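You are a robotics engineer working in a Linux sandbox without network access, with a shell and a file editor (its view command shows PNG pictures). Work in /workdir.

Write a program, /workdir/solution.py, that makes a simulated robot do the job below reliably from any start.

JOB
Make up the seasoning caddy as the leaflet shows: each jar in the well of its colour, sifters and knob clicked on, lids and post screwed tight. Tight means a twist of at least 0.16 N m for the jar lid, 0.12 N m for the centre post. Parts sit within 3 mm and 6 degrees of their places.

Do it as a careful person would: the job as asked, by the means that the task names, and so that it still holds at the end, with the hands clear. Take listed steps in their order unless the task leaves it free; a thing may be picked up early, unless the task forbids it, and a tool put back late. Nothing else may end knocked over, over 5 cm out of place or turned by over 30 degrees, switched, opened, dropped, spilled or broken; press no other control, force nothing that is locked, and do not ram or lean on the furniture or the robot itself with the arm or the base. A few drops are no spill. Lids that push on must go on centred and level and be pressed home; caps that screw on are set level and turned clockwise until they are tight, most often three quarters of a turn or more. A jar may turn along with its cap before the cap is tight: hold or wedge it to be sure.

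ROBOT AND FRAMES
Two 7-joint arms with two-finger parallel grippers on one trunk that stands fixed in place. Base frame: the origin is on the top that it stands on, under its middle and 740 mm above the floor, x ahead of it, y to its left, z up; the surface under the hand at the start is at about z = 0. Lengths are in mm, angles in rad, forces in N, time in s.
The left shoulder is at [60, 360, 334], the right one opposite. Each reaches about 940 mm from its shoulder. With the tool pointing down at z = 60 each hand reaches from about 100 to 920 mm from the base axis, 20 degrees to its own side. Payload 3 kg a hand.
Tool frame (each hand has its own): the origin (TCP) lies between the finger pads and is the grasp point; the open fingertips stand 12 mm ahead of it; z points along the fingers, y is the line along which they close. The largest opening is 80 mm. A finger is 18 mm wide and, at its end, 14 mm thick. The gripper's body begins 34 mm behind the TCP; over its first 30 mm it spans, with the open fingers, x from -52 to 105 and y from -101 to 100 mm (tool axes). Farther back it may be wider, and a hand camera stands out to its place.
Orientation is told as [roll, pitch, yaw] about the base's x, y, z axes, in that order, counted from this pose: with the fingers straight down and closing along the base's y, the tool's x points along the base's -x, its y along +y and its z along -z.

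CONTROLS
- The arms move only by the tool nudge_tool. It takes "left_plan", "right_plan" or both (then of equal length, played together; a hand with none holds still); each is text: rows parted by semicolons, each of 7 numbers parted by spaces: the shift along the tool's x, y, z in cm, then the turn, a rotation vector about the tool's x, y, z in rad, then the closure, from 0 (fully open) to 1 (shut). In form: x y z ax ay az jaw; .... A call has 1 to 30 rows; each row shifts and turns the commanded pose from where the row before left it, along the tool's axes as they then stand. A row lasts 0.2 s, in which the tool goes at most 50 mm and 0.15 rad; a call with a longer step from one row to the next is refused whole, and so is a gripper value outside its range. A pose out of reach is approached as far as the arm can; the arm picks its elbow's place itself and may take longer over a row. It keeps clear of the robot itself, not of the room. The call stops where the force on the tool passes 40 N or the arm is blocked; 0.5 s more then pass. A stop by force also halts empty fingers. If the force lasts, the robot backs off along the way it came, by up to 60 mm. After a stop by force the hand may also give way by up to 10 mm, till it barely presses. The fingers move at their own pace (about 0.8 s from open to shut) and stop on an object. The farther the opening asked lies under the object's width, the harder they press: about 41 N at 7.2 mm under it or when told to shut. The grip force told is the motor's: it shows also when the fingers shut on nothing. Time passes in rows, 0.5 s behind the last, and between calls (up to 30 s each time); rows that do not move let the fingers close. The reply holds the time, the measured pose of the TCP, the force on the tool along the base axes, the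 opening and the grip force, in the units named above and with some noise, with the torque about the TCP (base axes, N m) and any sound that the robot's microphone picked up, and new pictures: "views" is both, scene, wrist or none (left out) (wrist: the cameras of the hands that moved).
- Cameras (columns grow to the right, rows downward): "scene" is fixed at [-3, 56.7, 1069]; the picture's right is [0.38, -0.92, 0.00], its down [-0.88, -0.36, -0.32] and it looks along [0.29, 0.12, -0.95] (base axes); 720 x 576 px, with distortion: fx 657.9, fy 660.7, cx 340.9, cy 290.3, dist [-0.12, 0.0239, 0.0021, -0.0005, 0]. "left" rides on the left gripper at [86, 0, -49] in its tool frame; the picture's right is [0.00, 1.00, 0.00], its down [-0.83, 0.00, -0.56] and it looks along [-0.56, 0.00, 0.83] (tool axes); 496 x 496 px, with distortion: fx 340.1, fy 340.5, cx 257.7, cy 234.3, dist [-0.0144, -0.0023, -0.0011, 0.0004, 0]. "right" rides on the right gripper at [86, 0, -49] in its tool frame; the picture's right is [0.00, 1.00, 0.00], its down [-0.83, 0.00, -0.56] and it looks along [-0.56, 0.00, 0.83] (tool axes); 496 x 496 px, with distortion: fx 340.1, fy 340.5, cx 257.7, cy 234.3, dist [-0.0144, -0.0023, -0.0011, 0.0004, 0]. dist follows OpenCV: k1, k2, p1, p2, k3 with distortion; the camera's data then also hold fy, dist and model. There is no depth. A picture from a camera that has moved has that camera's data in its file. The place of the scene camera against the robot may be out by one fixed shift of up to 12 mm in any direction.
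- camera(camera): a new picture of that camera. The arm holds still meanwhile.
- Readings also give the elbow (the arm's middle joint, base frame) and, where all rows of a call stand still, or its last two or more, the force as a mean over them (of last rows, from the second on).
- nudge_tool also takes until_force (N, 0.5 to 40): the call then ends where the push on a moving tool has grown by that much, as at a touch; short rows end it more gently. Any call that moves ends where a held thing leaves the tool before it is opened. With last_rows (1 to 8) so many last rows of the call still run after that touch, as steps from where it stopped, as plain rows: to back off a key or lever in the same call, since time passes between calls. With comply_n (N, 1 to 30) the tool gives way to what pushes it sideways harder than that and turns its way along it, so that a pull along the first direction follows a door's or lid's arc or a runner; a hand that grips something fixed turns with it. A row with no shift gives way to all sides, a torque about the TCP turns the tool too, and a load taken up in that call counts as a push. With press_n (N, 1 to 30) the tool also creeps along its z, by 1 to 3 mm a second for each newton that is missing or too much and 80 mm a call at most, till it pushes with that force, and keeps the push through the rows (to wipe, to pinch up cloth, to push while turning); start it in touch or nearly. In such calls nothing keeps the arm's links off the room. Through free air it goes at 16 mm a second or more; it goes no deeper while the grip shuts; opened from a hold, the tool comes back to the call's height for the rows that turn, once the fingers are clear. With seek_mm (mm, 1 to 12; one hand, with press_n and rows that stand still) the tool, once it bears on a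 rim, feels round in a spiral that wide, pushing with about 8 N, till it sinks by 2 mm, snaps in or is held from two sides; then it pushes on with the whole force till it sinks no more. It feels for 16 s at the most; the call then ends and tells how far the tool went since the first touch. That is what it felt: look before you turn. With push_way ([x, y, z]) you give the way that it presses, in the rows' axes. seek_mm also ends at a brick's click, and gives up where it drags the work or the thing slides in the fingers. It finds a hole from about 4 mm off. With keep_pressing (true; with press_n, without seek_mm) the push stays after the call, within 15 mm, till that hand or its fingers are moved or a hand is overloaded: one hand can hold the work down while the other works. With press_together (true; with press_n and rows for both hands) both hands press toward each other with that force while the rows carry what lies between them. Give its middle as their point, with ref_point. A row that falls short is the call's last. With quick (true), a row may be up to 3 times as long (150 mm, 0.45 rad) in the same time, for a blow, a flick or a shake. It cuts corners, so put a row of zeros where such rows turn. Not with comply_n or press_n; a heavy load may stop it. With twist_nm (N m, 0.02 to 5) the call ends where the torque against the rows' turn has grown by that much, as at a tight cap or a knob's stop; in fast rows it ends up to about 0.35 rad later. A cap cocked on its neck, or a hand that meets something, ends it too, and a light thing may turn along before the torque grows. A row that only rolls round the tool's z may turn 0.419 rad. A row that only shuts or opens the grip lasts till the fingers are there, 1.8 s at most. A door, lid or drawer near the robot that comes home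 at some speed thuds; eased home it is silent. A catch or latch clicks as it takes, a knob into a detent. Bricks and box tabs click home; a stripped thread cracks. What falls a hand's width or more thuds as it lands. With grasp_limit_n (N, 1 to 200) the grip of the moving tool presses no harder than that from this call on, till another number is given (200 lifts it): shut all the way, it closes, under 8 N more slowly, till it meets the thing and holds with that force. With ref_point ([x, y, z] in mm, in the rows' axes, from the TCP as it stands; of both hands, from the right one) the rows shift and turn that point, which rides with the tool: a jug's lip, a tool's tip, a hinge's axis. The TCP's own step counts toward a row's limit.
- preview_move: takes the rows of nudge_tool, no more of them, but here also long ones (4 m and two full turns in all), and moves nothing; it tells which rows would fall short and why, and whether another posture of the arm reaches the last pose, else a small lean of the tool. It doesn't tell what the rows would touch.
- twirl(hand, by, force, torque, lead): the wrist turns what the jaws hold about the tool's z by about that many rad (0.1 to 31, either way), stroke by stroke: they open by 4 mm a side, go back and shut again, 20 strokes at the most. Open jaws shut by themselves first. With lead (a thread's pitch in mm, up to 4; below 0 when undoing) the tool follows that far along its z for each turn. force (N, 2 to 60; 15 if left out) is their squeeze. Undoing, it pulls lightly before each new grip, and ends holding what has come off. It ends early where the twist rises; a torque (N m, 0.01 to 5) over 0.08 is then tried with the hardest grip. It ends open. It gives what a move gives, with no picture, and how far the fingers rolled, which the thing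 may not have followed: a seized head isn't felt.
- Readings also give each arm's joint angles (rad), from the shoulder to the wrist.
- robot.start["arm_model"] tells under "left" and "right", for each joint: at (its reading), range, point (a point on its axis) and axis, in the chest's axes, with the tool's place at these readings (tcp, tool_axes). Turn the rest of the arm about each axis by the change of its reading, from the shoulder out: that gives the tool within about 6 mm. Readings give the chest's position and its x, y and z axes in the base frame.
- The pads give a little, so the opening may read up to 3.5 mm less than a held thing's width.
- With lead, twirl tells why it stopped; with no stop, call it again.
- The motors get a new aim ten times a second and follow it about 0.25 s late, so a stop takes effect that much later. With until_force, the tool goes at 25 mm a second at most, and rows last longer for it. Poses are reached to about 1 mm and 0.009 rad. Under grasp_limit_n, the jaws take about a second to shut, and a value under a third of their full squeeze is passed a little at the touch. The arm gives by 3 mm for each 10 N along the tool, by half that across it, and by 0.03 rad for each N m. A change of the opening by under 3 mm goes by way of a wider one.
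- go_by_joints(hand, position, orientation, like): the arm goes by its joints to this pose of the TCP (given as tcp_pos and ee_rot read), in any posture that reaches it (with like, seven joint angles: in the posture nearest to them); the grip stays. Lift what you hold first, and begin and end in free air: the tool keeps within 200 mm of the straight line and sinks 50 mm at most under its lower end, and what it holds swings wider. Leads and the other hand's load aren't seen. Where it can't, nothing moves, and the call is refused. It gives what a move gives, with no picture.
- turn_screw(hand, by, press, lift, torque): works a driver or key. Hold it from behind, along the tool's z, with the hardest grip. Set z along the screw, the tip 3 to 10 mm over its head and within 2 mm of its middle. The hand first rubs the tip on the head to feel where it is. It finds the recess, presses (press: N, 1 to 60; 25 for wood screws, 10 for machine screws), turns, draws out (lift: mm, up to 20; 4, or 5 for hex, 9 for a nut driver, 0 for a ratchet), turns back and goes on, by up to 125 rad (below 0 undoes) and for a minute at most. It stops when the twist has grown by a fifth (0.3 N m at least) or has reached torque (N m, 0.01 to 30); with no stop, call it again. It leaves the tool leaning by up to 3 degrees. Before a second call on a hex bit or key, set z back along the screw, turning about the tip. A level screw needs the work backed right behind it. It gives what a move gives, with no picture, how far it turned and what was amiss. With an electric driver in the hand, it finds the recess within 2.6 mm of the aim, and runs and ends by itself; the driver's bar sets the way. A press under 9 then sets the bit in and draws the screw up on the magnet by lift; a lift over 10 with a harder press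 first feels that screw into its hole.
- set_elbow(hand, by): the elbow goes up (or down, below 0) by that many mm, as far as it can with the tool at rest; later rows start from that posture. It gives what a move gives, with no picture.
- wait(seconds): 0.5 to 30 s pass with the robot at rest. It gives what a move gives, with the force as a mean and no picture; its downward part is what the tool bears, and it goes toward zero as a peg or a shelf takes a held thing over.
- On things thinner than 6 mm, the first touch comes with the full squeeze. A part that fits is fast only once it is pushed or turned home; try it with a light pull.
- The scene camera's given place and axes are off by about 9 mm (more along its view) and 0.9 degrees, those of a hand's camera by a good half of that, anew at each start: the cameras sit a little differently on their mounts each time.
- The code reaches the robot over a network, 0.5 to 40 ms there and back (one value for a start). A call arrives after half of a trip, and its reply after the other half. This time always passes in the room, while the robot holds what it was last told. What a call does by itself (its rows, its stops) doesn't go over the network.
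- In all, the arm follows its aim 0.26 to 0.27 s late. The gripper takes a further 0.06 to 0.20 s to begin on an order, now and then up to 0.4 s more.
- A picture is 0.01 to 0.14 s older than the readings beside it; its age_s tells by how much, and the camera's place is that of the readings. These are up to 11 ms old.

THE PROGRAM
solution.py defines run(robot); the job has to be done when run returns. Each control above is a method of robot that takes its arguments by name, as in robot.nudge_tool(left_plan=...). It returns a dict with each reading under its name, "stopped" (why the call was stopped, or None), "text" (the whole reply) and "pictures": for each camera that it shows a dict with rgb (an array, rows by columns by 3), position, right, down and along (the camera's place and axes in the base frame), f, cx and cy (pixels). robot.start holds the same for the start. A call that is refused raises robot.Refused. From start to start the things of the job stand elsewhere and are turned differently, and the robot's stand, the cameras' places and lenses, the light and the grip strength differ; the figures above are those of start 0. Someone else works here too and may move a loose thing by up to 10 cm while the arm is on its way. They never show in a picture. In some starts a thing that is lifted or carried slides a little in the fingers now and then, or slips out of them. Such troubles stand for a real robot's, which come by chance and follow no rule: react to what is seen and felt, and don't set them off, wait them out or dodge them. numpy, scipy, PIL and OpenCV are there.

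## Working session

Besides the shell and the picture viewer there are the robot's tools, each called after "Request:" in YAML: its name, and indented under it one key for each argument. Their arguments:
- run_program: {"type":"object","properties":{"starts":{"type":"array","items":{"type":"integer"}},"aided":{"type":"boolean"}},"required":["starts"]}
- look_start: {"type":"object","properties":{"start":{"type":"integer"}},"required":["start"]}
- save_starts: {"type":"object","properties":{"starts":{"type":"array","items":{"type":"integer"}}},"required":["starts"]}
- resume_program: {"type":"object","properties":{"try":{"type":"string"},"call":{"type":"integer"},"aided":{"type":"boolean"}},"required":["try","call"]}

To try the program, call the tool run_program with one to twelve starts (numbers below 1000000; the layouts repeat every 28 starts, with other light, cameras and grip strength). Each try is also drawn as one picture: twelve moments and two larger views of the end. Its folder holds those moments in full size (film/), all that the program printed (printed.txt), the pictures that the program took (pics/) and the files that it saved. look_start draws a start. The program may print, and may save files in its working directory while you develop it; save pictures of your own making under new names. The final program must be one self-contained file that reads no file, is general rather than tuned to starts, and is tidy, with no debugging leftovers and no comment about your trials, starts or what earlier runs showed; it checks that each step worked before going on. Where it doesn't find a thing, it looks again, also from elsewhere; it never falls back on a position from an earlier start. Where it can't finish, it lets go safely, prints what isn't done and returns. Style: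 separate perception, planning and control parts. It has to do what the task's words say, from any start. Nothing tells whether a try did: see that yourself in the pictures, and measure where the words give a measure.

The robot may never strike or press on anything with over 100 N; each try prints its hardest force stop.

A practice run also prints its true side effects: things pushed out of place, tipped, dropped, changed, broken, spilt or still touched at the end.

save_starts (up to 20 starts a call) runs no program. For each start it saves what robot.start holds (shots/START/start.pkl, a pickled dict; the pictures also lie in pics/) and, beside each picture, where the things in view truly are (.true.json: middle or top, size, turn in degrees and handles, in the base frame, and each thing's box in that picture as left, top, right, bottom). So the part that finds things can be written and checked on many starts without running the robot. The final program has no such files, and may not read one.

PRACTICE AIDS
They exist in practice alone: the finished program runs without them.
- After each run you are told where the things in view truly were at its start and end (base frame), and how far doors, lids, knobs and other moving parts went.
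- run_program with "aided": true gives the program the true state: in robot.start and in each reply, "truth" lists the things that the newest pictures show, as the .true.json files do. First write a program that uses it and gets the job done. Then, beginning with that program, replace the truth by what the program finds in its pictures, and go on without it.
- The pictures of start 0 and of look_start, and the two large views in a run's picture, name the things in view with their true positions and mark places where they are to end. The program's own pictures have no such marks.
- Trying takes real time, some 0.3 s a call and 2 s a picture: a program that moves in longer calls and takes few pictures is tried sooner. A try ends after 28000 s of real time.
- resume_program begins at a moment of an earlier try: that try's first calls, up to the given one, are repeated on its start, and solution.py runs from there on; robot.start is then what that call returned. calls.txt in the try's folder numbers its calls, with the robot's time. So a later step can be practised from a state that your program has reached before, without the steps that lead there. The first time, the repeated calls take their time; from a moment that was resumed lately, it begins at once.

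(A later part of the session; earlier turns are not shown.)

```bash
        pose = self.rig.tool(giver) @ load.pose @ rot_z(np.pi / 2)
        tool = pose @ grasps_of(part.name, [0])[0]
        if not self.rig.sweep(taker, [(tool @ shift(-UP * 50), 5), (tool, 4)], until_force=5):
            self.rig.set_opening(taker, 0)
        if not self.rig.grips(taker, part.kind):
            self.let_go(taker, part.kind)
            raise Trouble(f"the {taker} hand could not take the {part.name}")
        self.let_go(giver, part.kind)
        self.take_up(taker, part, pose)

    def mount(self, seat, hold):
        """Brings the load to its seat, fits it there and lets go."""
        hand, part = self.load.hand, self.load.part
        entry, rest, force = FITTING[part.kind]
        turn = inverse(seat.pose) @ hold.pose
        self.go(hand, [hold.hover])
        for _ in range(3):
            if not self.scene.confirm(seat.base, self.view_past_load()):
                raise Missing(seat.base)
            if lean(inverse(hold.tool) @ seat.pose @ turn @ inverse(self.load.pose)) > 0.12:
                raise Trouble(f"the {part.name} has tipped in the fingers")
            self.rig.sounds.clear()
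            height = self.lower(seat.pose @ turn @ shift(UP * rest), entry - rest, 6, force)
            clicked = any("snap" in sound for sound in self.rig.sounds)
            if clicked if part.kind in ("sifter", "knob") else height < 3.5:
                if part.kind in THREADS:
                    self.screw(seat)
                return self.leave_load(seat.pose @ turn, seat.base)
            self.rig.slide(hand, UP * (HOVER - rest - height), 6)
        raise Trouble(f"the {part.name} does not go on")

    def screw(self, seat):
        """Turns the load clockwise, stroke by stroke, until it is tight."""
        hand, kind, centre = self.load.hand, self.load.part.kind, seat.pose[:3, 3]
        torque, least, most = THREADS[kind]
        turned = 0.0
        while turned < most:
            stroke, before = self.planner.free_turn(hand, seat, -1, 2.9), self.rig.tool(hand)
            stopped = stroke > 0.3 and self.rig.turn(hand, centre, -stroke, 0.1, twist_nm=torque, press_n=4)
            turned += angle_between(before, self.rig.tool(hand))
            if stopped:
                if turned < least:
                    raise Trouble(f"the {kind} jams on its thread")
                return
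            back = self.planner.free_turn(hand, seat, 1, 2.9)
            if back < 0.4:
                raise Trouble(f"the hand has no room to turn the {kind}")
            self.rig.set_opening(hand, WIDTH[kind] + 11)
            self.rig.turn(hand, centre, back, 0.38)
            self.rig.slide(hand, (centre - self.rig.tool(hand)[:3, 3]) * [1, 1, 0])
            self.rig.set_opening(hand, 0)
            self.check_load()
        raise Trouble(f"the {kind} does not come tight")

    def move_caddy(self, jar, hold, motions):
        """Drags the caddy over the table by a jar in its well."""
        hand = hold.hand
        self.reach_for(jar, hold)
        self.grip(hand, jar)
        start = self.rig.tool(hand)
        tools = np.concatenate([[start], shift(2 * UP) @ motions @ start])
        self.rig.sweep(hand, [(tool, 10.5) for tool in tools[1:]])
        moved = self.rig.tool(hand) @ inverse(start) @ self.scene.caddy.pose
        self.let_go(hand, "jar")
        self.scene.move(self.scene.caddy, shift(moved[:3, 3] * [1, 1, 0]) @ rot_z(np.arctan2(moved[1, 0], moved[0, 0])))
        self.find_caddy_again(24)
E
cat > src/s7_job.py <<'E'


# ======================================================================================================
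# The job
# ======================================================================================================

STEPS = ("jar", "sifter", "lid", "post", "knob")        # the leaflet's order
PATIENCE = 12                                           # setbacks that one of these steps may have


class Job(Fitter):
    """Makes up the caddy, and recovers from what goes wrong on the way."""

    def __init__(self, robot):
        super().__init__(robot)
        self.last_seen = {}         # where a part of some name went missing

    def carry_out(self, move):
        self.pick(move.part, move.pick)
        if move.seat:
            self.mount(move.seat, move.put)
        elif move.put:
            self.set_down(move.put)
        else:
            self.turn_over()
            self.set_down()

    def advance(self, kind):
        """Makes one move towards filling the seats for a kind of part."""
        scene, planner = self.scene, self.planner
        seats = scene.open_seats(kind)
        puts = {key: holds for key in product(HANDS, seats) if (holds := planner.seat_holds(*key))}
        in_reach = {seat for _, seat in puts}
        middle_beyond = beyond_reach(scene.caddy.middle) > 0 and not any(
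            planner.seat_holds(hand, seats_for("post", scene.parts)[0]) for hand in HANDS)
        last_handle = kind == "lid" and len(in_reach) == 1 and (len(seats) > 1 or middle_beyond)
        if not in_reach or last_handle:
            turn = planner.caddy_move(seats)
            if turn:
                return self.move_caddy(*turn)
        for name in {seat.name for seat in in_reach}:
            if not scene.loose(name) or name in self.last_seen:
                return self.search(name, self.last_seen.pop(name, None))
        move = planner.direct_move(puts)
        for seat in () if move else in_reach:
            for part in scene.loose(seat.name):
                move = move or planner.relocation(part, [hand for hand, other in puts if other.name == seat.name])
        if not move:
            raise Trouble(f"no {kind} can be brought to its place")
        return self.carry_out(move)

    def recover(self, trouble):
        """Frees the hands after a setback, and looks for what has gone missing."""
        if self.load:
            hand, part = self.load.hand, self.load.part
            self.rig.wait()
            if self.rig.grips(hand, part.kind):
                self.set_down()
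            else:
                self.last_seen[part.name], self.load = self.rig.tool(hand)[:3, 3], None
                self.rig.set_opening(hand, OPENING[part.kind])
        if isinstance(trouble, Missing):
            part = trouble.part
            if self.scene.caddy in part.stack():
                self.find_caddy_again(108)
            else:
                self.scene.parts.remove(part)
                self.last_seen[part.name] = part.middle

    def fit_all(self, kind):
        setbacks, trouble = 0, None
        for _ in range(40):
            try:
                if trouble:
                    self.recover(trouble)
                    trouble = None
                if not self.scene.open_seats(kind):
                    return
                self.advance(kind)
            except Trouble as setback:
                print(f"Setback: {setback}")
                setbacks, trouble = setbacks + 1, trouble or setback
                if setbacks > PATIENCE:
                    break
        raise Trouble(f"the {kind} step was given up")

    def withdraw(self):
        """Puts down what is held and takes both hands clear."""
        for action in [self.set_down] * bool(self.load) + [partial(self.park, hand) for hand in HANDS]:
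            try:
                action()
            except Trouble as trouble:
                print(f"While withdrawing: {trouble}")

    def report(self):
        mounted = [part.name for part in self.scene.parts if part.base]
        undone = [f"{NEEDED[name] - mounted.count(name)} x {name}" for name in SEARCH_ORDER
                  if mounted.count(name) < NEEDED[name]]
        print("Not fitted: " + ", ".join(undone) if undone else "The caddy is made up.")


def run(robot):
    job = Job(robot)
    try:
        job.survey()
        for kind in STEPS:
            job.fit_all(kind)
    except Trouble as trouble:
        print(f"Stopped: {trouble}")
    job.withdraw()
    job.report()
E
sed -i 's/def plan_rest(room, near):/def plan_rest(room):/' src/s4a_look.py; python3 -c "import dev.lib"; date
```

```text
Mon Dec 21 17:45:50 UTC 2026
```

```bash
cd /workdir; wc -l src/*.py dev/*.py; cat src/s0_head.py src/s1_shapes.py
```

```text
   134 src/s0_head.py
   193 src/s1_shapes.py
   201 src/s2a_view.py
   117 src/s2b_colour.py
   112 src/s2c_table.py
   135 src/s2d_parts.py
   190 src/s2e_scene.py
   311 src/s3_arm.py
    28 src/s4a_look.py
   243 src/s4b_plan.py
    98 src/s5_rig.py
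   346 src/s6_skills.py
   111 src/s7_job.py
    47 dev/c1.py
    69 dev/collect.py
    94 dev/ctl0.py
    30 dev/k0.py
    63 dev/kin.py
    13 dev/l0.py
    19 dev/lib.py
    14 dev/mont.py
    45 dev/p0.py
    27 dev/p1.py
    54 dev/p2.py
    11 dev/p3.py
    30 dev/p4.py
    37 dev/p5.py
    13 dev/p6.py
    20 dev/p7.py
    22 dev/p8.py
    28 dev/p9.py
    11 dev/q1.py
    14 dev/q2.py
    12 dev/q3.py
    12 dev/q4.py
     7 dev/q5.py
    12 dev/q6.py
     9 dev/sheet.py
    16 dev/t1.py
    19 dev/t2.py
    16 dev/t3.py
    15 dev/t4.py
    18 dev/t5.py
    13 dev/v0.py
    47 dev/v1.py
  3076 total
"""Make up the seasoning caddy: jars into their wells, then sifters, lids, centre post and knob.

Lengths are in mm, angles in rad, forces in N.  A pose is a 4 x 4 matrix in the base frame.  A part's own
frame has its origin in the middle of its foot and z along its axis.
"""
import heapq
from dataclasses import dataclass, field
from functools import lru_cache, partial
from itertools import product

import cv2
import numpy as np
from scipy import ndimage
from scipy.optimize import least_squares
from scipy.spatial import cKDTree
from scipy.spatial.transform import Rotation

HANDS = ("left", "right")
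UP = np.array([0.0, 0.0, 1.0])
TURN = 2 * np.pi


class Trouble(Exception):
    """A step did not work out; the caller may look again and try another way."""


# ======================================================================================================
# Geometry
# ======================================================================================================

def _spin(angle, i, j):
    angle = np.asarray(angle, float)
    pose = np.zeros(angle.shape + (4, 4)) + np.eye(4)
    pose[..., i, i] = pose[..., j, j] = np.cos(angle)
    pose[..., j, i] = np.sin(angle)
    pose[..., i, j] = -np.sin(angle)
    return pose


def rot_x(angle):
    return _spin(angle, 1, 2)


def rot_y(angle):
    return _spin(angle, 2, 0)


def rot_z(angle):
    return _spin(angle, 0, 1)


def shift(vector):
    vector = np.asarray(vector, float)
    pose = np.zeros(vector.shape[:-1] + (4, 4)) + np.eye(4)
    pose[..., :3, 3] = vector
    return pose


def twist(vector):
    """The pose of a shift (first three numbers) with a rotation vector (last three)."""
    vector = np.asarray(vector, float)
    pose = shift(vector[..., :3])
    pose[..., :3, :3] = Rotation.from_rotvec(vector[..., 3:]).as_matrix()
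    return pose


def untwist(pose):
    return np.concatenate([pose[..., :3, 3], Rotation.from_matrix(pose[..., :3, :3]).as_rotvec()], -1)


def inverse(pose):
    return np.linalg.inv(pose)


def place(pose, points):
    """Points (n, 3) carried by one pose or by a stack of poses."""
    return points @ np.swapaxes(pose[..., :3, :3], -1, -2) + pose[..., None, :3, 3]


def carry_balls(pose, balls):
    """The same for balls, which are rows of x, y, z and radius."""
    centres = place(pose, balls[:, :3])
    return np.concatenate([centres, np.broadcast_to(balls[:, 3:], centres.shape[:-1] + (1,))], -1)


def balls_at(points, radius):
    return np.c_[points, np.full(len(points), radius)]


def about(point, motion):
    """A motion given in base axes, with its turn made about a point."""
    return shift(point) @ motion @ shift(-np.asarray(point))


def length(vectors):
    return np.linalg.norm(vectors, axis=-1)


def unit(vectors):
    return vectors / np.maximum(length(vectors), 1e-9)[..., None]


def wrap(angle):
    return (angle + np.pi) % TURN - np.pi


def lean(pose):
    """How far a pose's z axis is from pointing up."""
    return np.arccos(np.clip(pose[..., 2, 2], -1, 1))


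def angle_between(first, second):
    return length(untwist(inverse(first) @ second)[..., 3:])


def turned_onto(axis, goal):
    """The least turn that brings one direction onto another."""
    normal = np.cross(axis, goal)
    return twist(np.r_[0, 0, 0, unit(normal) * np.arctan2(length(normal), axis @ goal)])


def grid(*axes):
    return np.stack(np.meshgrid(*axes, indexing="ij"), -1).reshape(-1, len(axes)).astype(float)


TOOL_DOWN = np.diag([-1.0, 1.0, -1.0, 1.0])


def pose_from_reading(position, angles):
    return shift(position) @ rot_z(angles[2]) @ rot_y(angles[1]) @ rot_x(angles[0]) @ TOOL_DOWN


def angles_of(tool):
    return Rotation.from_matrix((tool @ TOOL_DOWN)[:3, :3]).as_euler("xyz")


# ======================================================================================================
# The parts
# ======================================================================================================

COLOURS = ("red", "yellow", "green", "purple", "blue")      # anticlockwise round the caddy
WELL_CIRCLE, WELL_HALF, WELL_FLOOR, CADDY_TOP = 72.0, 22.8, 10.0, 27.9


def rounded_square(points, half, corner):
    """Signed distance of points from a square with rounded corners; a circle if `corner` equals `half`."""
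    beyond = abs(points[..., :2]) - np.asarray(half - corner)[..., None]
    return length(np.maximum(beyond, 0)) + np.minimum(beyond.max(-1), 0) - corner


class Shape:
    """A solid of stacked rings, sampled into coloured patches and into edges.

    A ring is (z, half width, corner radius or None if round, sharp, material up to the next ring); they
    run from the middle of the foot outwards, up, and in to the middle of the top.
    """

    SIDES = 40

    def __init__(self, rings):
        sizes, sharp, materials = [], [], []
        for ring, after in zip(rings, rings[1:] + rings[-1:]):
            first, last = (np.array([z, half, corner or half]) for z, half, corner, *_ in (ring, after))
            steps = int(length((last - first)[:2]) / 7) + 1
            sizes += list(np.linspace(first, last, steps + 1)[:-1])
            sharp += [ring[3]] + [False] * (steps - 1)
            materials += [ring[4]] * steps
        z, half, corner = np.array(sizes).T[..., None]
        outer = np.flatnonzero(half > 1e-6)
        self.profile = [values[outer, 0] for values in (z + 1e-4 * np.arange(len(z))[:, None], half, corner)]
        self.height, self.half_width = z.max(), half.max()
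        self.square = bool((corner < half).any())
        levels = np.linspace(0, self.height, int(self.height / 8) + 3)[1:-1]
        self.balls = np.c_[levels[:, None] * UP, np.interp(levels, *self.profile[:2]) * (1.2 if self.square else 1.03)]

        angle = np.arange(self.SIDES) * TURN / self.SIDES
        outward, radius = np.c_[np.cos(angle), np.sin(angle)], half + 0 * angle
        for _ in range(8):
            radius = radius - rounded_square(radius[..., None] * outward, half, corner)
        mesh = np.dstack([radius[..., None] * outward, z + 0 * angle])
        beside = np.roll(mesh, -1, 1)
        faces = np.cross(beside[1:] - mesh[:-1], mesh[1:] - beside[:-1]) / 2
        normals = unit(faces)
        chosen = grid(range(len(faces)), range(self.SIDES)).sum(1) % 3 == 0
        self.points = ((mesh + beside)[:-1] + (mesh + beside)[1:]).reshape(-1, 3)[chosen] / 4
        self.areas = 3 * faces.reshape(-1, 3)[chosen]
        self.materials = np.repeat(materials[:-1], self.SIDES)[chosen]
        self.cloud = mesh[outer].reshape(-1, 3)

        along_rings = [mesh[1:-1], beside[1:-1], normals[:-1], normals[1:]]
        across_rings = [mesh[:-1], mesh[1:], normals, np.roll(normals, 1, 1)]
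        self.edges = np.concatenate([np.stack(e, 2).reshape(-1, 4, 3) for e in (along_rings, across_rings)])
        self.sharp = np.r_[np.repeat(sharp[1:-1], self.SIDES), np.zeros(normals[..., 0].size, bool)]

    def mark(self, corners, step=6.0):
        """Adds the outline of something level that is seen from above."""
        for first, second in zip(corners, np.roll(corners, -1, 0)):
            ends = np.linspace(first, second, int(length(second - first) / step) + 2)
            self.edges = np.concatenate([self.edges, [[a, b, UP, UP] for a, b in zip(ends, ends[1:])]])
            self.sharp = np.r_[self.sharp, np.ones(len(ends) - 1, bool)]

    def keep_edges(self, chosen):
        self.edges, self.sharp = self.edges[chosen], self.sharp[chosen]

    def paint(self, points, area, material):
        """Adds level patches of another material."""
        self.points = np.concatenate([self.points, points])
        self.areas = np.concatenate([self.areas, np.tile(UP * area / len(points), (len(points), 1))])
        self.materials = np.r_[self.materials, [material] * len(points)]

    def contains(self, points, skin):
        """Whether points lie deeper than `skin` inside."""
        z = points[..., 2]
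        half, corner = (np.interp(z + skin, self.profile[0], sizes) for sizes in self.profile[1:])
        return (rounded_square(points, half, corner) < -skin) & (z > skin) & (z < self.height - skin)


def jar_shape(colour):
    spice = colour + " spice"
    return Shape([(0, 0, None, False, spice), (0, 20, 4, False, spice), (1.5, 21.6, 5, False, spice),
                  (33, 21.9, 5, True, colour), (66.3, 21.9, 5, True, spice), (74, 21.3, 5, False, spice),
                  (81, 18.2, None, False, "glass"), (82.3, 19.5, None, False, "glass"),
                  (87.6, 19.1, None, False, "glass"), (90.3, 17.2, None, False, "glass"),
                  (95.4, 17.1, None, True, "glass"), (95.4, 15, None, False, spice), (95.4, 0, None, False, spice)])


def turned_shape(*bands, sharp=()):
    """A round solid from bands of a material and its pairs of height and radius; `sharp` pairs are creases."""
    return Shape([(*pair, None, pair in sharp, material) for material, *pairs in bands for pair in pairs])


def well_pose(colour):
    """Where a jar stands in the caddy's frame."""
    return rot_z(COLOURS.index(colour) * TURN / 5) @ shift([WELL_CIRCLE, 0, WELL_FLOOR])


def caddy_shape():
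    shape = turned_shape(("wood", (0, 0), (0, 112.7), (CADDY_TOP, 112.7), (CADDY_TOP, 3), (40, 3), (40, 0)))
    shape.points, shape.areas, shape.materials = shape.points[:0], shape.areas[:0], shape.materials[:0]
    shape.keep_edges(length(shape.edges[:, 0, :2]) < 4)
    balls = grid(np.arange(-108, 109, 9), np.arange(-108, 109, 9), [CADDY_TOP - 5], [6.5])
    shape.balls = balls[length(balls[:, :2]) < 108]
    square, top = np.array([[1, 1, 0], [-1, 1, 0], [-1, -1, 0], [1, -1, 0]]), CADDY_TOP - WELL_FLOOR
    for colour in COLOURS:
        well = well_pose(colour)
        shape.mark(place(well, square * WELL_HALF + [0, 0, top]))
        shape.mark(place(well, square * [5, 17, 0] + [31, 0, top]))
        shape.paint(place(well, grid([-14, -5, 5, 14], [-14, -5, 5, 14], [3])), 1400, colour)
        shape.paint(place(well, grid([29, 33], [-12, 0, 12], [top])), 340, colour)
    return shape


def sifter_shape():
    """Its side lies in shade, so only the rim and the middle hole count as edges."""
    shape = turned_shape(("shade", (0, 0), (0, 19.2)), ("white", (7.3, 19.4), (8.6, 18.6), (8.6, 0)),
                         sharp=[(7.3, 19.4)])
    shape.keep_edges(shape.edges[:, 0, 2] > 6)
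    shape.mark(place(rot_z(np.arange(8) * TURN / 8), np.array([[2.0, 0, 8.6]]))[:, 0])
    return shape


SHAPES = {
    "caddy": caddy_shape(),
    "sifter": sifter_shape(),
    "lid": turned_shape(("black", (0, 0), (0, 23.5), (20.6, 22.3), (20.6, 0)), sharp=[(20.6, 22.3)]),
    "post": turned_shape(("brown", (0, 0), (0, 17), (6, 17), (8.2, 11), (125.3, 10.9)),
                         ("steel", (125.3, 6), (135.5, 5.9), (136.5, 4.5), (136.5, 0)), sharp=[(125.3, 10.9)]),
    "knob": turned_shape(("hole", (0, 0)), ("brown", (0, 6.3), (0, 16), (12, 19), (16, 19), (20, 18.2), (24, 15.5),
                                            (27, 9.5), (29, 0)), sharp=[(0, 6.3)]),
    **{colour + " jar": jar_shape(colour) for colour in COLOURS}}
NEEDED = {**{name: 1 for name in SHAPES}, "sifter": 5, "lid": 5}


@dataclass(eq=False)
class Part:
    name: str
    pose: np.ndarray
    sights: list = field(default_factory=list)      # views, with depth pictures, of it where it is now
    base: "Part" = None                             # what it is mounted on

    @property
    def shape(self):
        return SHAPES[self.name]

    @property
    def kind(self):
        return self.name.split()[-1]

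    @property
    def middle(self):
        return place(self.pose, UP[None] * self.shape.height / 2)[0]

    @property
    def stands(self):
        return lean(self.pose) < 1e-3

    def cloud(self):
        return place(self.pose, self.shape.cloud)

    def balls(self):
        return carry_balls(self.pose, self.shape.balls)

    def stack(self):
        """This part and all that it is mounted on, from the top down."""
        return [self] + (self.base.stack() if self.base else [])


@dataclass(eq=False)
class Seat:
    """Where a part of some name belongs."""
    name: str
    base: Part
    offset: np.ndarray

    @property
    def pose(self):
        return self.base.pose @ self.offset


def seats_for(kind, parts):
    """The seats for one kind of part on what is mounted so far."""
    base_kind, height = {"jar": ("caddy", 0), "sifter": ("jar", 89.0), "lid": ("sifter", -10.0),
                         "post": ("caddy", CADDY_TOP), "knob": ("post", 125.4)}[kind]
    bases = [part for part in parts if part.kind == base_kind and part.stack()[-1].kind == "caddy"]
    if kind == "jar":
        return [Seat(colour + " jar", base, well_pose(colour)) for base in bases for colour in COLOURS]
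    return [Seat(kind, base, shift(UP * height)) for base in bases]
```

```bash
cd /workdir; cat src/s3_arm.py src/s4a_look.py
```

```text
# ======================================================================================================
# Planning: the arms and the room that they move in
# ======================================================================================================

JOINT_RANGE = np.array([[-2.862, 2.862], [-1.727, 1.727], [-2.862, 2.862], [0.105, 3.036],
                        [-2.862, 2.862], [-0.575, 3.124], [-3.647, 2.076]])
UPPER_ARM, FOREARM, WRIST = np.array([[82.5, 0, 316], [-82.5, 0, 384], [-88, 0, 207]])
SHOULDER = {"left": np.array([60.0, 360, 334]), "right": np.array([60.0, -360, 334])}

# Balls (x, y, z, radius) that fill each link in its own frame, and the hand in the tool frame.
LINK_BALLS = [np.array(balls, float) for balls in (
    [(0, -80, 0, 55), (0, -30, 0, 58), (0, 0, -120, 60), (0, 0, -180, 60), (0, -35, -65, 58)],
    [(0, 30, 0, 58), (0, 80, 0, 55), (0, 35, 65, 58), (0, 0, 120, 58), (0, 0, 170, 57)],
    [(0, 0, 216, 58), (25, 15, 262, 55), (82, 60, 316, 54), (82, 20, 316, 54)],
    [(0, -20, 0, 54), (0, -60, 0, 54), (-82, 0, 100, 57), (-55, -18, 40, 56), (-82, 0, 55, 55)],
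    [(0, 30, 0, 48), (0, 82, 0, 48), (0, 0, -225, 55), (0, 45, -180, 42), (0, 78, -135, 32),
     (0, 88, -95, 30), (0, 92, -55, 32)],
    [(0, -9, 0, 48), (-45, 0, 0, 45), (-88, 0, -38, 45), (-88, 0, 0, 45), (-88, 0, 35, 45),
     (-88, 0, 75, 45)])]
LINK_OF_BALL = np.concatenate([[link] * len(balls) for link, balls in enumerate(LINK_BALLS)])
HAND_BALLS = np.concatenate([
    grid([0], np.linspace(-76, 76, 7), [-76], [28]),                    # body
    grid([-14, 14], np.linspace(-90, 90, 13), [-45], [11]),             # its front edges
    grid([-38, 38], [-22, 0, 22], [-58, -85], [15]),                    # camera bracket
    grid([0], [-62, 62], [-125], [28]),                                 # grip on the last link
    [(93, 0, -64, 19), (66, 0, -76, 13), (55, 0, -125, 28)]])           # camera and its stalk
FINGER_BALLS = np.concatenate([grid([-4, 4], [5, 9], [7], [5]), grid([-2, 2], [8], [-3], [8]),
                               [(0, 10, -14, 10), (0, 13, -26, 13)]])


def hand_balls(opening):
    finger = FINGER_BALLS + [0, opening / 2, 0, 0]
    return np.concatenate([HAND_BALLS, finger, finger * [1, -1, 1, 1]])


def ball_gap(first, second):
    """Smallest distance between two sets of balls, for each entry of their leading axes."""
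    apart = length(first[..., :, None, :3] - second[..., None, :, :3])
    return (apart - first[..., :, None, 3] - second[..., None, :, 3]).min((-1, -2))


def joint_margin(joints):
    return np.minimum(joints - JOINT_RANGE[:, 0], JOINT_RANGE[:, 1] - joints)


def awkwardness(joints):
    """Cost of a posture: joints near their ends, a swung-out elbow, a twisted or stretched arm."""
    near_end = np.maximum(0, 0.3 - joint_margin(joints)) ** 2 @ [20, 20, 20, 8, 20, 20, 20]
    stretched = 12 * np.maximum(0, 1.05 - joints[..., 3]) ** 2
    return near_end + stretched + 0.6 * abs(joints[..., 2]) + 0.25 * joints[..., 4] ** 2


class Arm:
    """Kinematics of one arm.  All methods take stacks of postures or poses."""

    def __init__(self, hand):
        self.hand = hand
        self.shoulder = SHOULDER[hand]
        self.sign = np.array([1, 1, 1, 1, 1, 1, 1] if hand == "right" else [-1, 1, -1, 1, -1, 1, -1])

    def frames(self, joints):
        angles = joints * self.sign
        frame, frames = shift(self.shoulder), []
        for index, offset in enumerate([None, None, None, UPPER_ARM, FOREARM, None, WRIST]):
            if offset is not None:
                frame = frame @ shift(offset)
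            frame = frame @ (rot_y if index % 2 else rot_z)(angles[..., index])
            frames.append(frame)
        return frames

    def tool(self, joints):
        return self.frames(joints)[-1]

    def balls(self, joints):
        """The balls of the links, and the tool's pose."""
        frames = self.frames(joints)
        return np.concatenate([carry_balls(f, b) for f, b in zip(frames, LINK_BALLS)], -2), frames[-1]

    def follow(self, joints, tools):
        """The postures that the robot's own least-motion control takes along a row of tool poses."""
        path = []
        for target in tools:
            for _ in range(3):
                frames = np.array(self.frames(joints))
                tool = frames[-1]
                axes = frames[np.arange(7), :3, [2, 1, 2, 1, 2, 1, 2]] * self.sign[:, None]
                jacobian = np.hstack([np.cross(axes, tool[:3, 3] - frames[:, :3, 3]) / 1000, axes]).T
                error = np.r_[(target[:3, 3] - tool[:3, 3]) / 1000, untwist(target @ inverse(tool))[3:]]
                joints = joints + jacobian.T @ np.linalg.solve(jacobian @ jacobian.T + 1e-5 * np.eye(6), error)
            if length(error[:3]) > 5e-4 or joint_margin(joints).min() < 0.02:
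                break
            path.append(joints)
        return np.array(path).reshape(-1, 7)

    def postures(self, tools, samples=64):
        """Postures that reach the tool poses, as the pose's index and the joint angles of each."""
        last = np.linspace(*JOINT_RANGE[6], samples + 2)[1:-1] * self.sign[6]
        wrist = tools[:, None, :3, :3] @ rot_z(-last)[:, :3, :3]
        reach = tools[:, None, :3, 3] - wrist @ WRIST - self.shoulder
        upper, fore = length(UPPER_ARM), length(FOREARM)
        bend = ((reach ** 2).sum(-1) - upper ** 2 - fore ** 2) / (2 * upper * fore)
        index, sample = np.nonzero(abs(bend) < 1)
        wrist, reach, t7 = wrist[index, sample], reach[index, sample], last[sample]
        t4 = np.arctan2(82.5, 316) + np.arctan2(82.5, 384) + np.arccos(bend[index, sample])
        from_forearm = FOREARM + rot_y(-t4)[:, :3, :3] @ UPPER_ARM
        from_wrist = np.einsum("nji,nj->ni", wrist, reach)
        sine = -from_wrist[:, 1] / from_forearm[:, 0]
        roll = np.arcsin(np.clip(sine, -1, 1))
        found = []
        for t5 in (roll, wrap(np.pi - roll)):
            t6 = (np.arctan2(from_forearm[:, 0] * np.cos(t5), from_forearm[:, 2])
                  - np.arctan2(from_wrist[:, 0], from_wrist[:, 2]))
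            t6 = wrap(t6 - 1.27) + 1.27
            arm = wrist @ (rot_y(-t6) @ rot_z(-t5) @ rot_y(-t4))[:, :3, :3]
            t1, t3 = np.arctan2(arm[:, 1, 2], arm[:, 0, 2]), np.arctan2(arm[:, 2, 1], -arm[:, 2, 0])
            t2 = np.arccos(np.clip(arm[:, 2, 2], -1, 1))
            found += [np.stack([t1, t2, t3, t4, t5, t6, t7], 1),
                      np.stack([wrap(t1 + np.pi), -t2, wrap(t3 + np.pi), t4, t5, t6, t7], 1)]
        joints = np.concatenate(found) * self.sign
        good = np.tile(abs(sine) <= 1, 4) & (joint_margin(joints).min(1) > 0.04)
        return np.tile(index, 4)[good], joints[good]


ARMS = {hand: Arm(hand) for hand in HANDS}


def other_hand(hand):
    return HANDS[1 - HANDS.index(hand)]


def stand_points():
    """Points on the robot's fixed parts: the feet of the arms, and the mast with its bracket."""
    angle = np.linspace(0, TURN, 80, endpoint=False)
    cos, sin = np.cos(angle), np.sin(angle)
    points = []
    for z in np.arange(0, 141, 10):
        front, back, side = (np.interp(z, [10, 20, 70, 140], sizes)
                             for sizes in ([74, 68, 63, 58], [156, 135, 125, 60], [84, 72, 66, 58]))
        ring = np.c_[np.where(cos > 0, front, back) * cos, side * sin * (1 + 0.35 * np.maximum(0, -cos)), 0 * cos]
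        points += [ring + [*shoulder[:2], z] for shoulder in SHOULDER.values()]
    for z in np.arange(0, 1000, 10):
        radius = 54 if z < 80 else 24
        points.append(np.c_[radius * cos - 0.28 * max(0, z - 100), radius * sin, z + 0 * cos][::4])
    points += [np.c_[radius * cos, radius * sin, 75 + 0 * cos][::3] for radius in (32, 43)]
    points.append(grid(np.arange(-140, 85, 8), np.arange(-30, 31, 10), [80, 95, 110]))
    return np.concatenate(points)


STAND = stand_points()


def under_stand(point):
    return length(STAND[STAND[:, 2] < 141, :2] - point[:2]).min() < 12


class Room:
    """Everything that one arm must keep off: table, walls, things, the robot itself."""

    FAR = 45.0

    def __init__(self, hand, points, walls, other_joints):
        self.arm = ARMS[hand]
        self.things = cKDTree(np.concatenate([points, [[0, 0, -1e4]]]), balanced_tree=False)
        self.stand = cKDTree(STAND, balanced_tree=False)
        self.walls = walls
        self.other = None
        if other_joints is not None:
            links, tool = ARMS[other_hand(hand)].balls(other_joints)
            self.other = np.concatenate([links, carry_balls(tool, hand_balls(80)[::3] + [0, 0, 0, 8])])

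    def _gaps(self, tree, balls):
        apart, _ = tree.query(balls[..., :3], distance_upper_bound=self.FAR + balls[..., 3].max())
        return apart - balls[..., 3]

    def gap(self, balls):
        """Free distance around each set of balls, the table top left aside; the robot gets more room."""
        back, left, right = self.walls
        x, y, _, radius = np.moveaxis(balls, -1, 0)
        walls = np.minimum(back - x, np.minimum(left - y, y - right)) - radius - 10
        gaps = np.minimum(self._gaps(self.things, balls), self._gaps(self.stand, balls) - 8)
        return np.minimum(np.minimum(gaps, walls).min(-1), self.FAR)

    def hand_gap(self, tools, opening):
        balls = carry_balls(tools, hand_balls(opening))
        above_table = (balls[..., 2] - balls[..., 3])[..., :len(HAND_BALLS)].min(-1) - BOARD
        return np.minimum(self.gap(balls), above_table)

    def arm_gap(self, joints, load=None):
        """Free distance around the links, and between the arm, its hand and the rest of the robot."""
        links, tool = self.arm.balls(joints)
        hand = HAND_BALLS[::2] if load is None else np.concatenate([HAND_BALLS[::2], load])
        hand = carry_balls(tool, np.concatenate([hand, HAND_BALLS[-3:-2], [(0, 45, 0, 12), (0, -45, 0, 12)]]))
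        moving, outer = links[..., LINK_OF_BALL >= 2, :], links[..., LINK_OF_BALL >= 4, :]
        gaps = [self.gap(moving) - 12, (moving[..., 2] - moving[..., 3]).min(-1) - 20,
                ball_gap(np.concatenate([outer, hand], -2), links[..., LINK_OF_BALL <= 1, :]) - 12,
                ball_gap(hand, links[..., (LINK_OF_BALL >= 2) & (LINK_OF_BALL <= 4), :]) + 12]
        if self.other is not None:
            gaps.append(ball_gap(np.concatenate([moving, hand], -2), self.other) - 35)
        return np.min(gaps, 0)

    def free_path(self, joints, tools, opening):
        """The postures along a row of tool poses, as far as the arm can follow it without touching anything."""
        path = self.arm.follow(joints, tools)
        if not len(path):
            return path
        free = (self.arm_gap(path) > -3) & (self.hand_gap(tools[:len(path)], opening) > 0)
        return path[:np.argmin(np.r_[free, False])]

    def best_postures(self, tools, near=None, tries=3):
        """For each tool pose the least awkward posture with free links: its cost (inf if none), its angles."""
        costs, chosen = np.full(len(tools), np.inf), np.zeros((len(tools), 7))
        index, joints = self.arm.postures(tools)
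        cost = awkwardness(joints)
        if near is not None:
            cost = cost + 0.5 * abs(joints - near).max(1)
        for _ in range(tries):
            if not len(index):
                break
            order = np.lexsort((cost, index))
            first = order[np.r_[True, np.diff(index[order]) > 0]]
            gap = self.arm_gap(joints[first])
            free = first[gap > 0]
            costs[index[free]] = cost[free] + np.maximum(0, 20 - gap[gap > 0]) / 20
            chosen[index] = np.where(np.isinf(costs[index])[:, None], 0, chosen[index])
            chosen[index[first]] = joints[first]
            keep = np.isinf(costs[index]) & (abs(joints - chosen[index]).max(1) > 0.35)
            index, joints, cost = index[keep], joints[keep], cost[keep]
        return costs, chosen

    def sight(self, eyes, target, skip):
        """Whether nothing stands between each eye and the target; `skip` mm round the target don't count."""
        reach = length(eyes - target)[:, None]
        along = skip + (reach - skip) * np.linspace(0, 1, 24)
        points = target + unit(eyes - target)[:, None] * along[..., None]
        balls = np.concatenate([points, np.zeros(along.shape + (1,))], -1)
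        columns = np.min([length(points[..., :2] - s[:2]).min(1) for s in SHOULDER.values()], 0)
        return (self._gaps(self.things, balls).min(1) > 10) & (self._gaps(self.stand, balls).min(1) > 10) & (
            columns > 75)


class Route:
    """Finds a way through joint space that rises clear of loose things and keeps off all that is known."""

    def __init__(self, room, start, goal, opening, load, cruise, rng):
        self.room, self.opening, self.load, self.cruise, self.rng = room, opening, load, cruise, rng
        self.ends = np.array([start, goal])
        self.end_tools = room.arm.tool(self.ends)
        self.end_gaps, self.end_heights = self._measure(self.ends)[:2]

    def _measure(self, joints):
        tools = self.room.arm.tool(joints)
        hand = hand_balls(self.opening)
        balls = carry_balls(tools, hand if self.load is None else np.concatenate([hand, self.load]))
        gaps = np.minimum(self.room.gap(balls), self.room.arm_gap(joints, self.load) + 15)
        return gaps, (balls[..., 2] - balls[..., 3]).min(-1), tools

    def _free(self, joints, margin, slope):
        """Whether each posture is free.  Near the two ends less room will do, as they have less."""
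        gaps, heights, tools = self._measure(joints)
        offsets = tools[:, None, :3, 3] - self.end_tools[:, :3, 3]
        gap_needed = (np.minimum(self.end_gaps, 8) - 2.5 + 0.01 * margin * length(offsets)).min(1)
        height_needed = (self.end_heights - 8 + slope * np.maximum(0, length(offsets[..., :2]) - 15)).min(1)
        return (gaps > np.minimum(gap_needed, margin)) & (heights > np.minimum(height_needed, self.cruise))

    def _leg_free(self, first, second, margin, slope):
        steps = int(abs(second - first) @ [24, 24, 14, 18, 10, 10, 5]) + 3
        return self._free(np.linspace(first, second, steps)[1:-1], margin, slope).all()

    def _above(self, end):
        """Postures straight above one end of the way."""
        rise = np.arange(1, 9) * 35.0
        joints = self.room.arm.follow(self.ends[end], shift(rise[:, None] * UP) @ self.end_tools[end])
        enough = np.searchsorted(rise, self.cruise + 10 - self.end_heights[end])
        return [joints[i] for i in sorted({min(i, len(joints) - 1) for i in (enough, enough + 2, 7)}) if i >= 0]

    def _random(self, count):
        mix = self.rng.uniform(0, 1, (count, 1))
        joints = self.ends[0] * mix + self.ends[1] * (1 - mix)
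        joints += self.rng.normal([0, -0.4, 0, -0.35, 0, 0.3, 0], [0.4, 0.3, 0.25, 0.3, 0.3, 0.3, 0.4], (count, 7))
        return np.clip(joints, JOINT_RANGE[:, 0] + 0.1, JOINT_RANGE[:, 1] - 0.1)

    def _search(self, nodes, margin, slope):
        """Shortest way from the first node to the second; legs are checked only when they are needed."""
        cost = abs(nodes[:, None] - nodes).max(-1) + 0.4
        queue, reached = [(0.0, 0.0, 0, 0)], {}
        while queue:
            _, so_far, node, before = heapq.heappop(queue)
            if node in reached or node and not self._leg_free(nodes[before], nodes[node], margin, slope):
                continue
            reached[node] = reached.get(before, []) + [nodes[node]]
            if node == 1:
                return reached[node]
            for after in set(range(len(nodes))) - set(reached):
                total = so_far + cost[node, after]
                heapq.heappush(queue, (total + (after != 1) * cost[after, 1], total, after, node))
        return None

    def find(self):
        """The postures to go through, the start included, or None."""
        above = self._above(0) + self._above(1)
        for count, margin, slope in ((0, 20, 1.2), (24, 16, 0.8), (60, 10, 0.2)):
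            extra = np.array(above + list(self._random(count))).reshape(-1, 7)
            nodes = np.concatenate([self.ends, extra[self._free(extra, margin, slope)] if len(extra) else extra])
            way = self._search(nodes, margin, slope)
            if way:
                return way
        return None


def plan_look(room, mount, target, distance, near, opening, seen_from=(), pitches=(0, 0.3, 0.6, 0.9, 1.2),
              floor=60.0, steep=0.3):
    """Postures (best first, with costs) from which the hand's camera shows the target, if possible anew."""
    yaw, pitch = grid(np.arange(24) * TURN / 24, pitches).T
    turn = rot_z(yaw) @ rot_y(pitch) @ TOOL_DOWN
    ray = (turn @ mount)[:, :3, :3] @ unit(np.array([0, -0.06, 1]))
    eyes = target - distance * ray
    tools = shift(eyes - (turn @ mount)[:, :3, 3]) @ turn
    lowest = carry_balls(tools, hand_balls(opening)) @ [0, 0, 1, -1]
    usable = np.flatnonzero((lowest.min(1) > floor) & (room.hand_gap(tools, opening) > 22)
                            & room.sight(eyes, target, 62))
    cost, joints = room.best_postures(tools[usable], near)
    cost += steep * np.arccos(-ray[usable, 2])
    for eye in seen_from:
        cost += 6 * np.maximum(0, 0.8 - np.arccos(np.clip(ray[usable] @ unit(target - eye), -1, 1)))
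    return [(cost[i], joints[i]) for i in np.argsort(cost)[:4] if np.isfinite(cost[i])]


def plan_rest(room):
    """Postures in which an arm is out of the other's way: high, drawn in, turned to its own side."""
    side = np.sign(room.arm.shoulder[1])
    bearing = side * np.radians(np.arange(80, -21, -10))
    tools = shift(room.arm.shoulder * [1, 1, 0]) @ rot_z(bearing) @ shift([340, 0, 470]) @ TOOL_DOWN
    cost, joints = room.best_postures(tools)
    free = np.isfinite(cost) & (room.hand_gap(tools, 80) > 30)
    return list(joints[free][:3])
```

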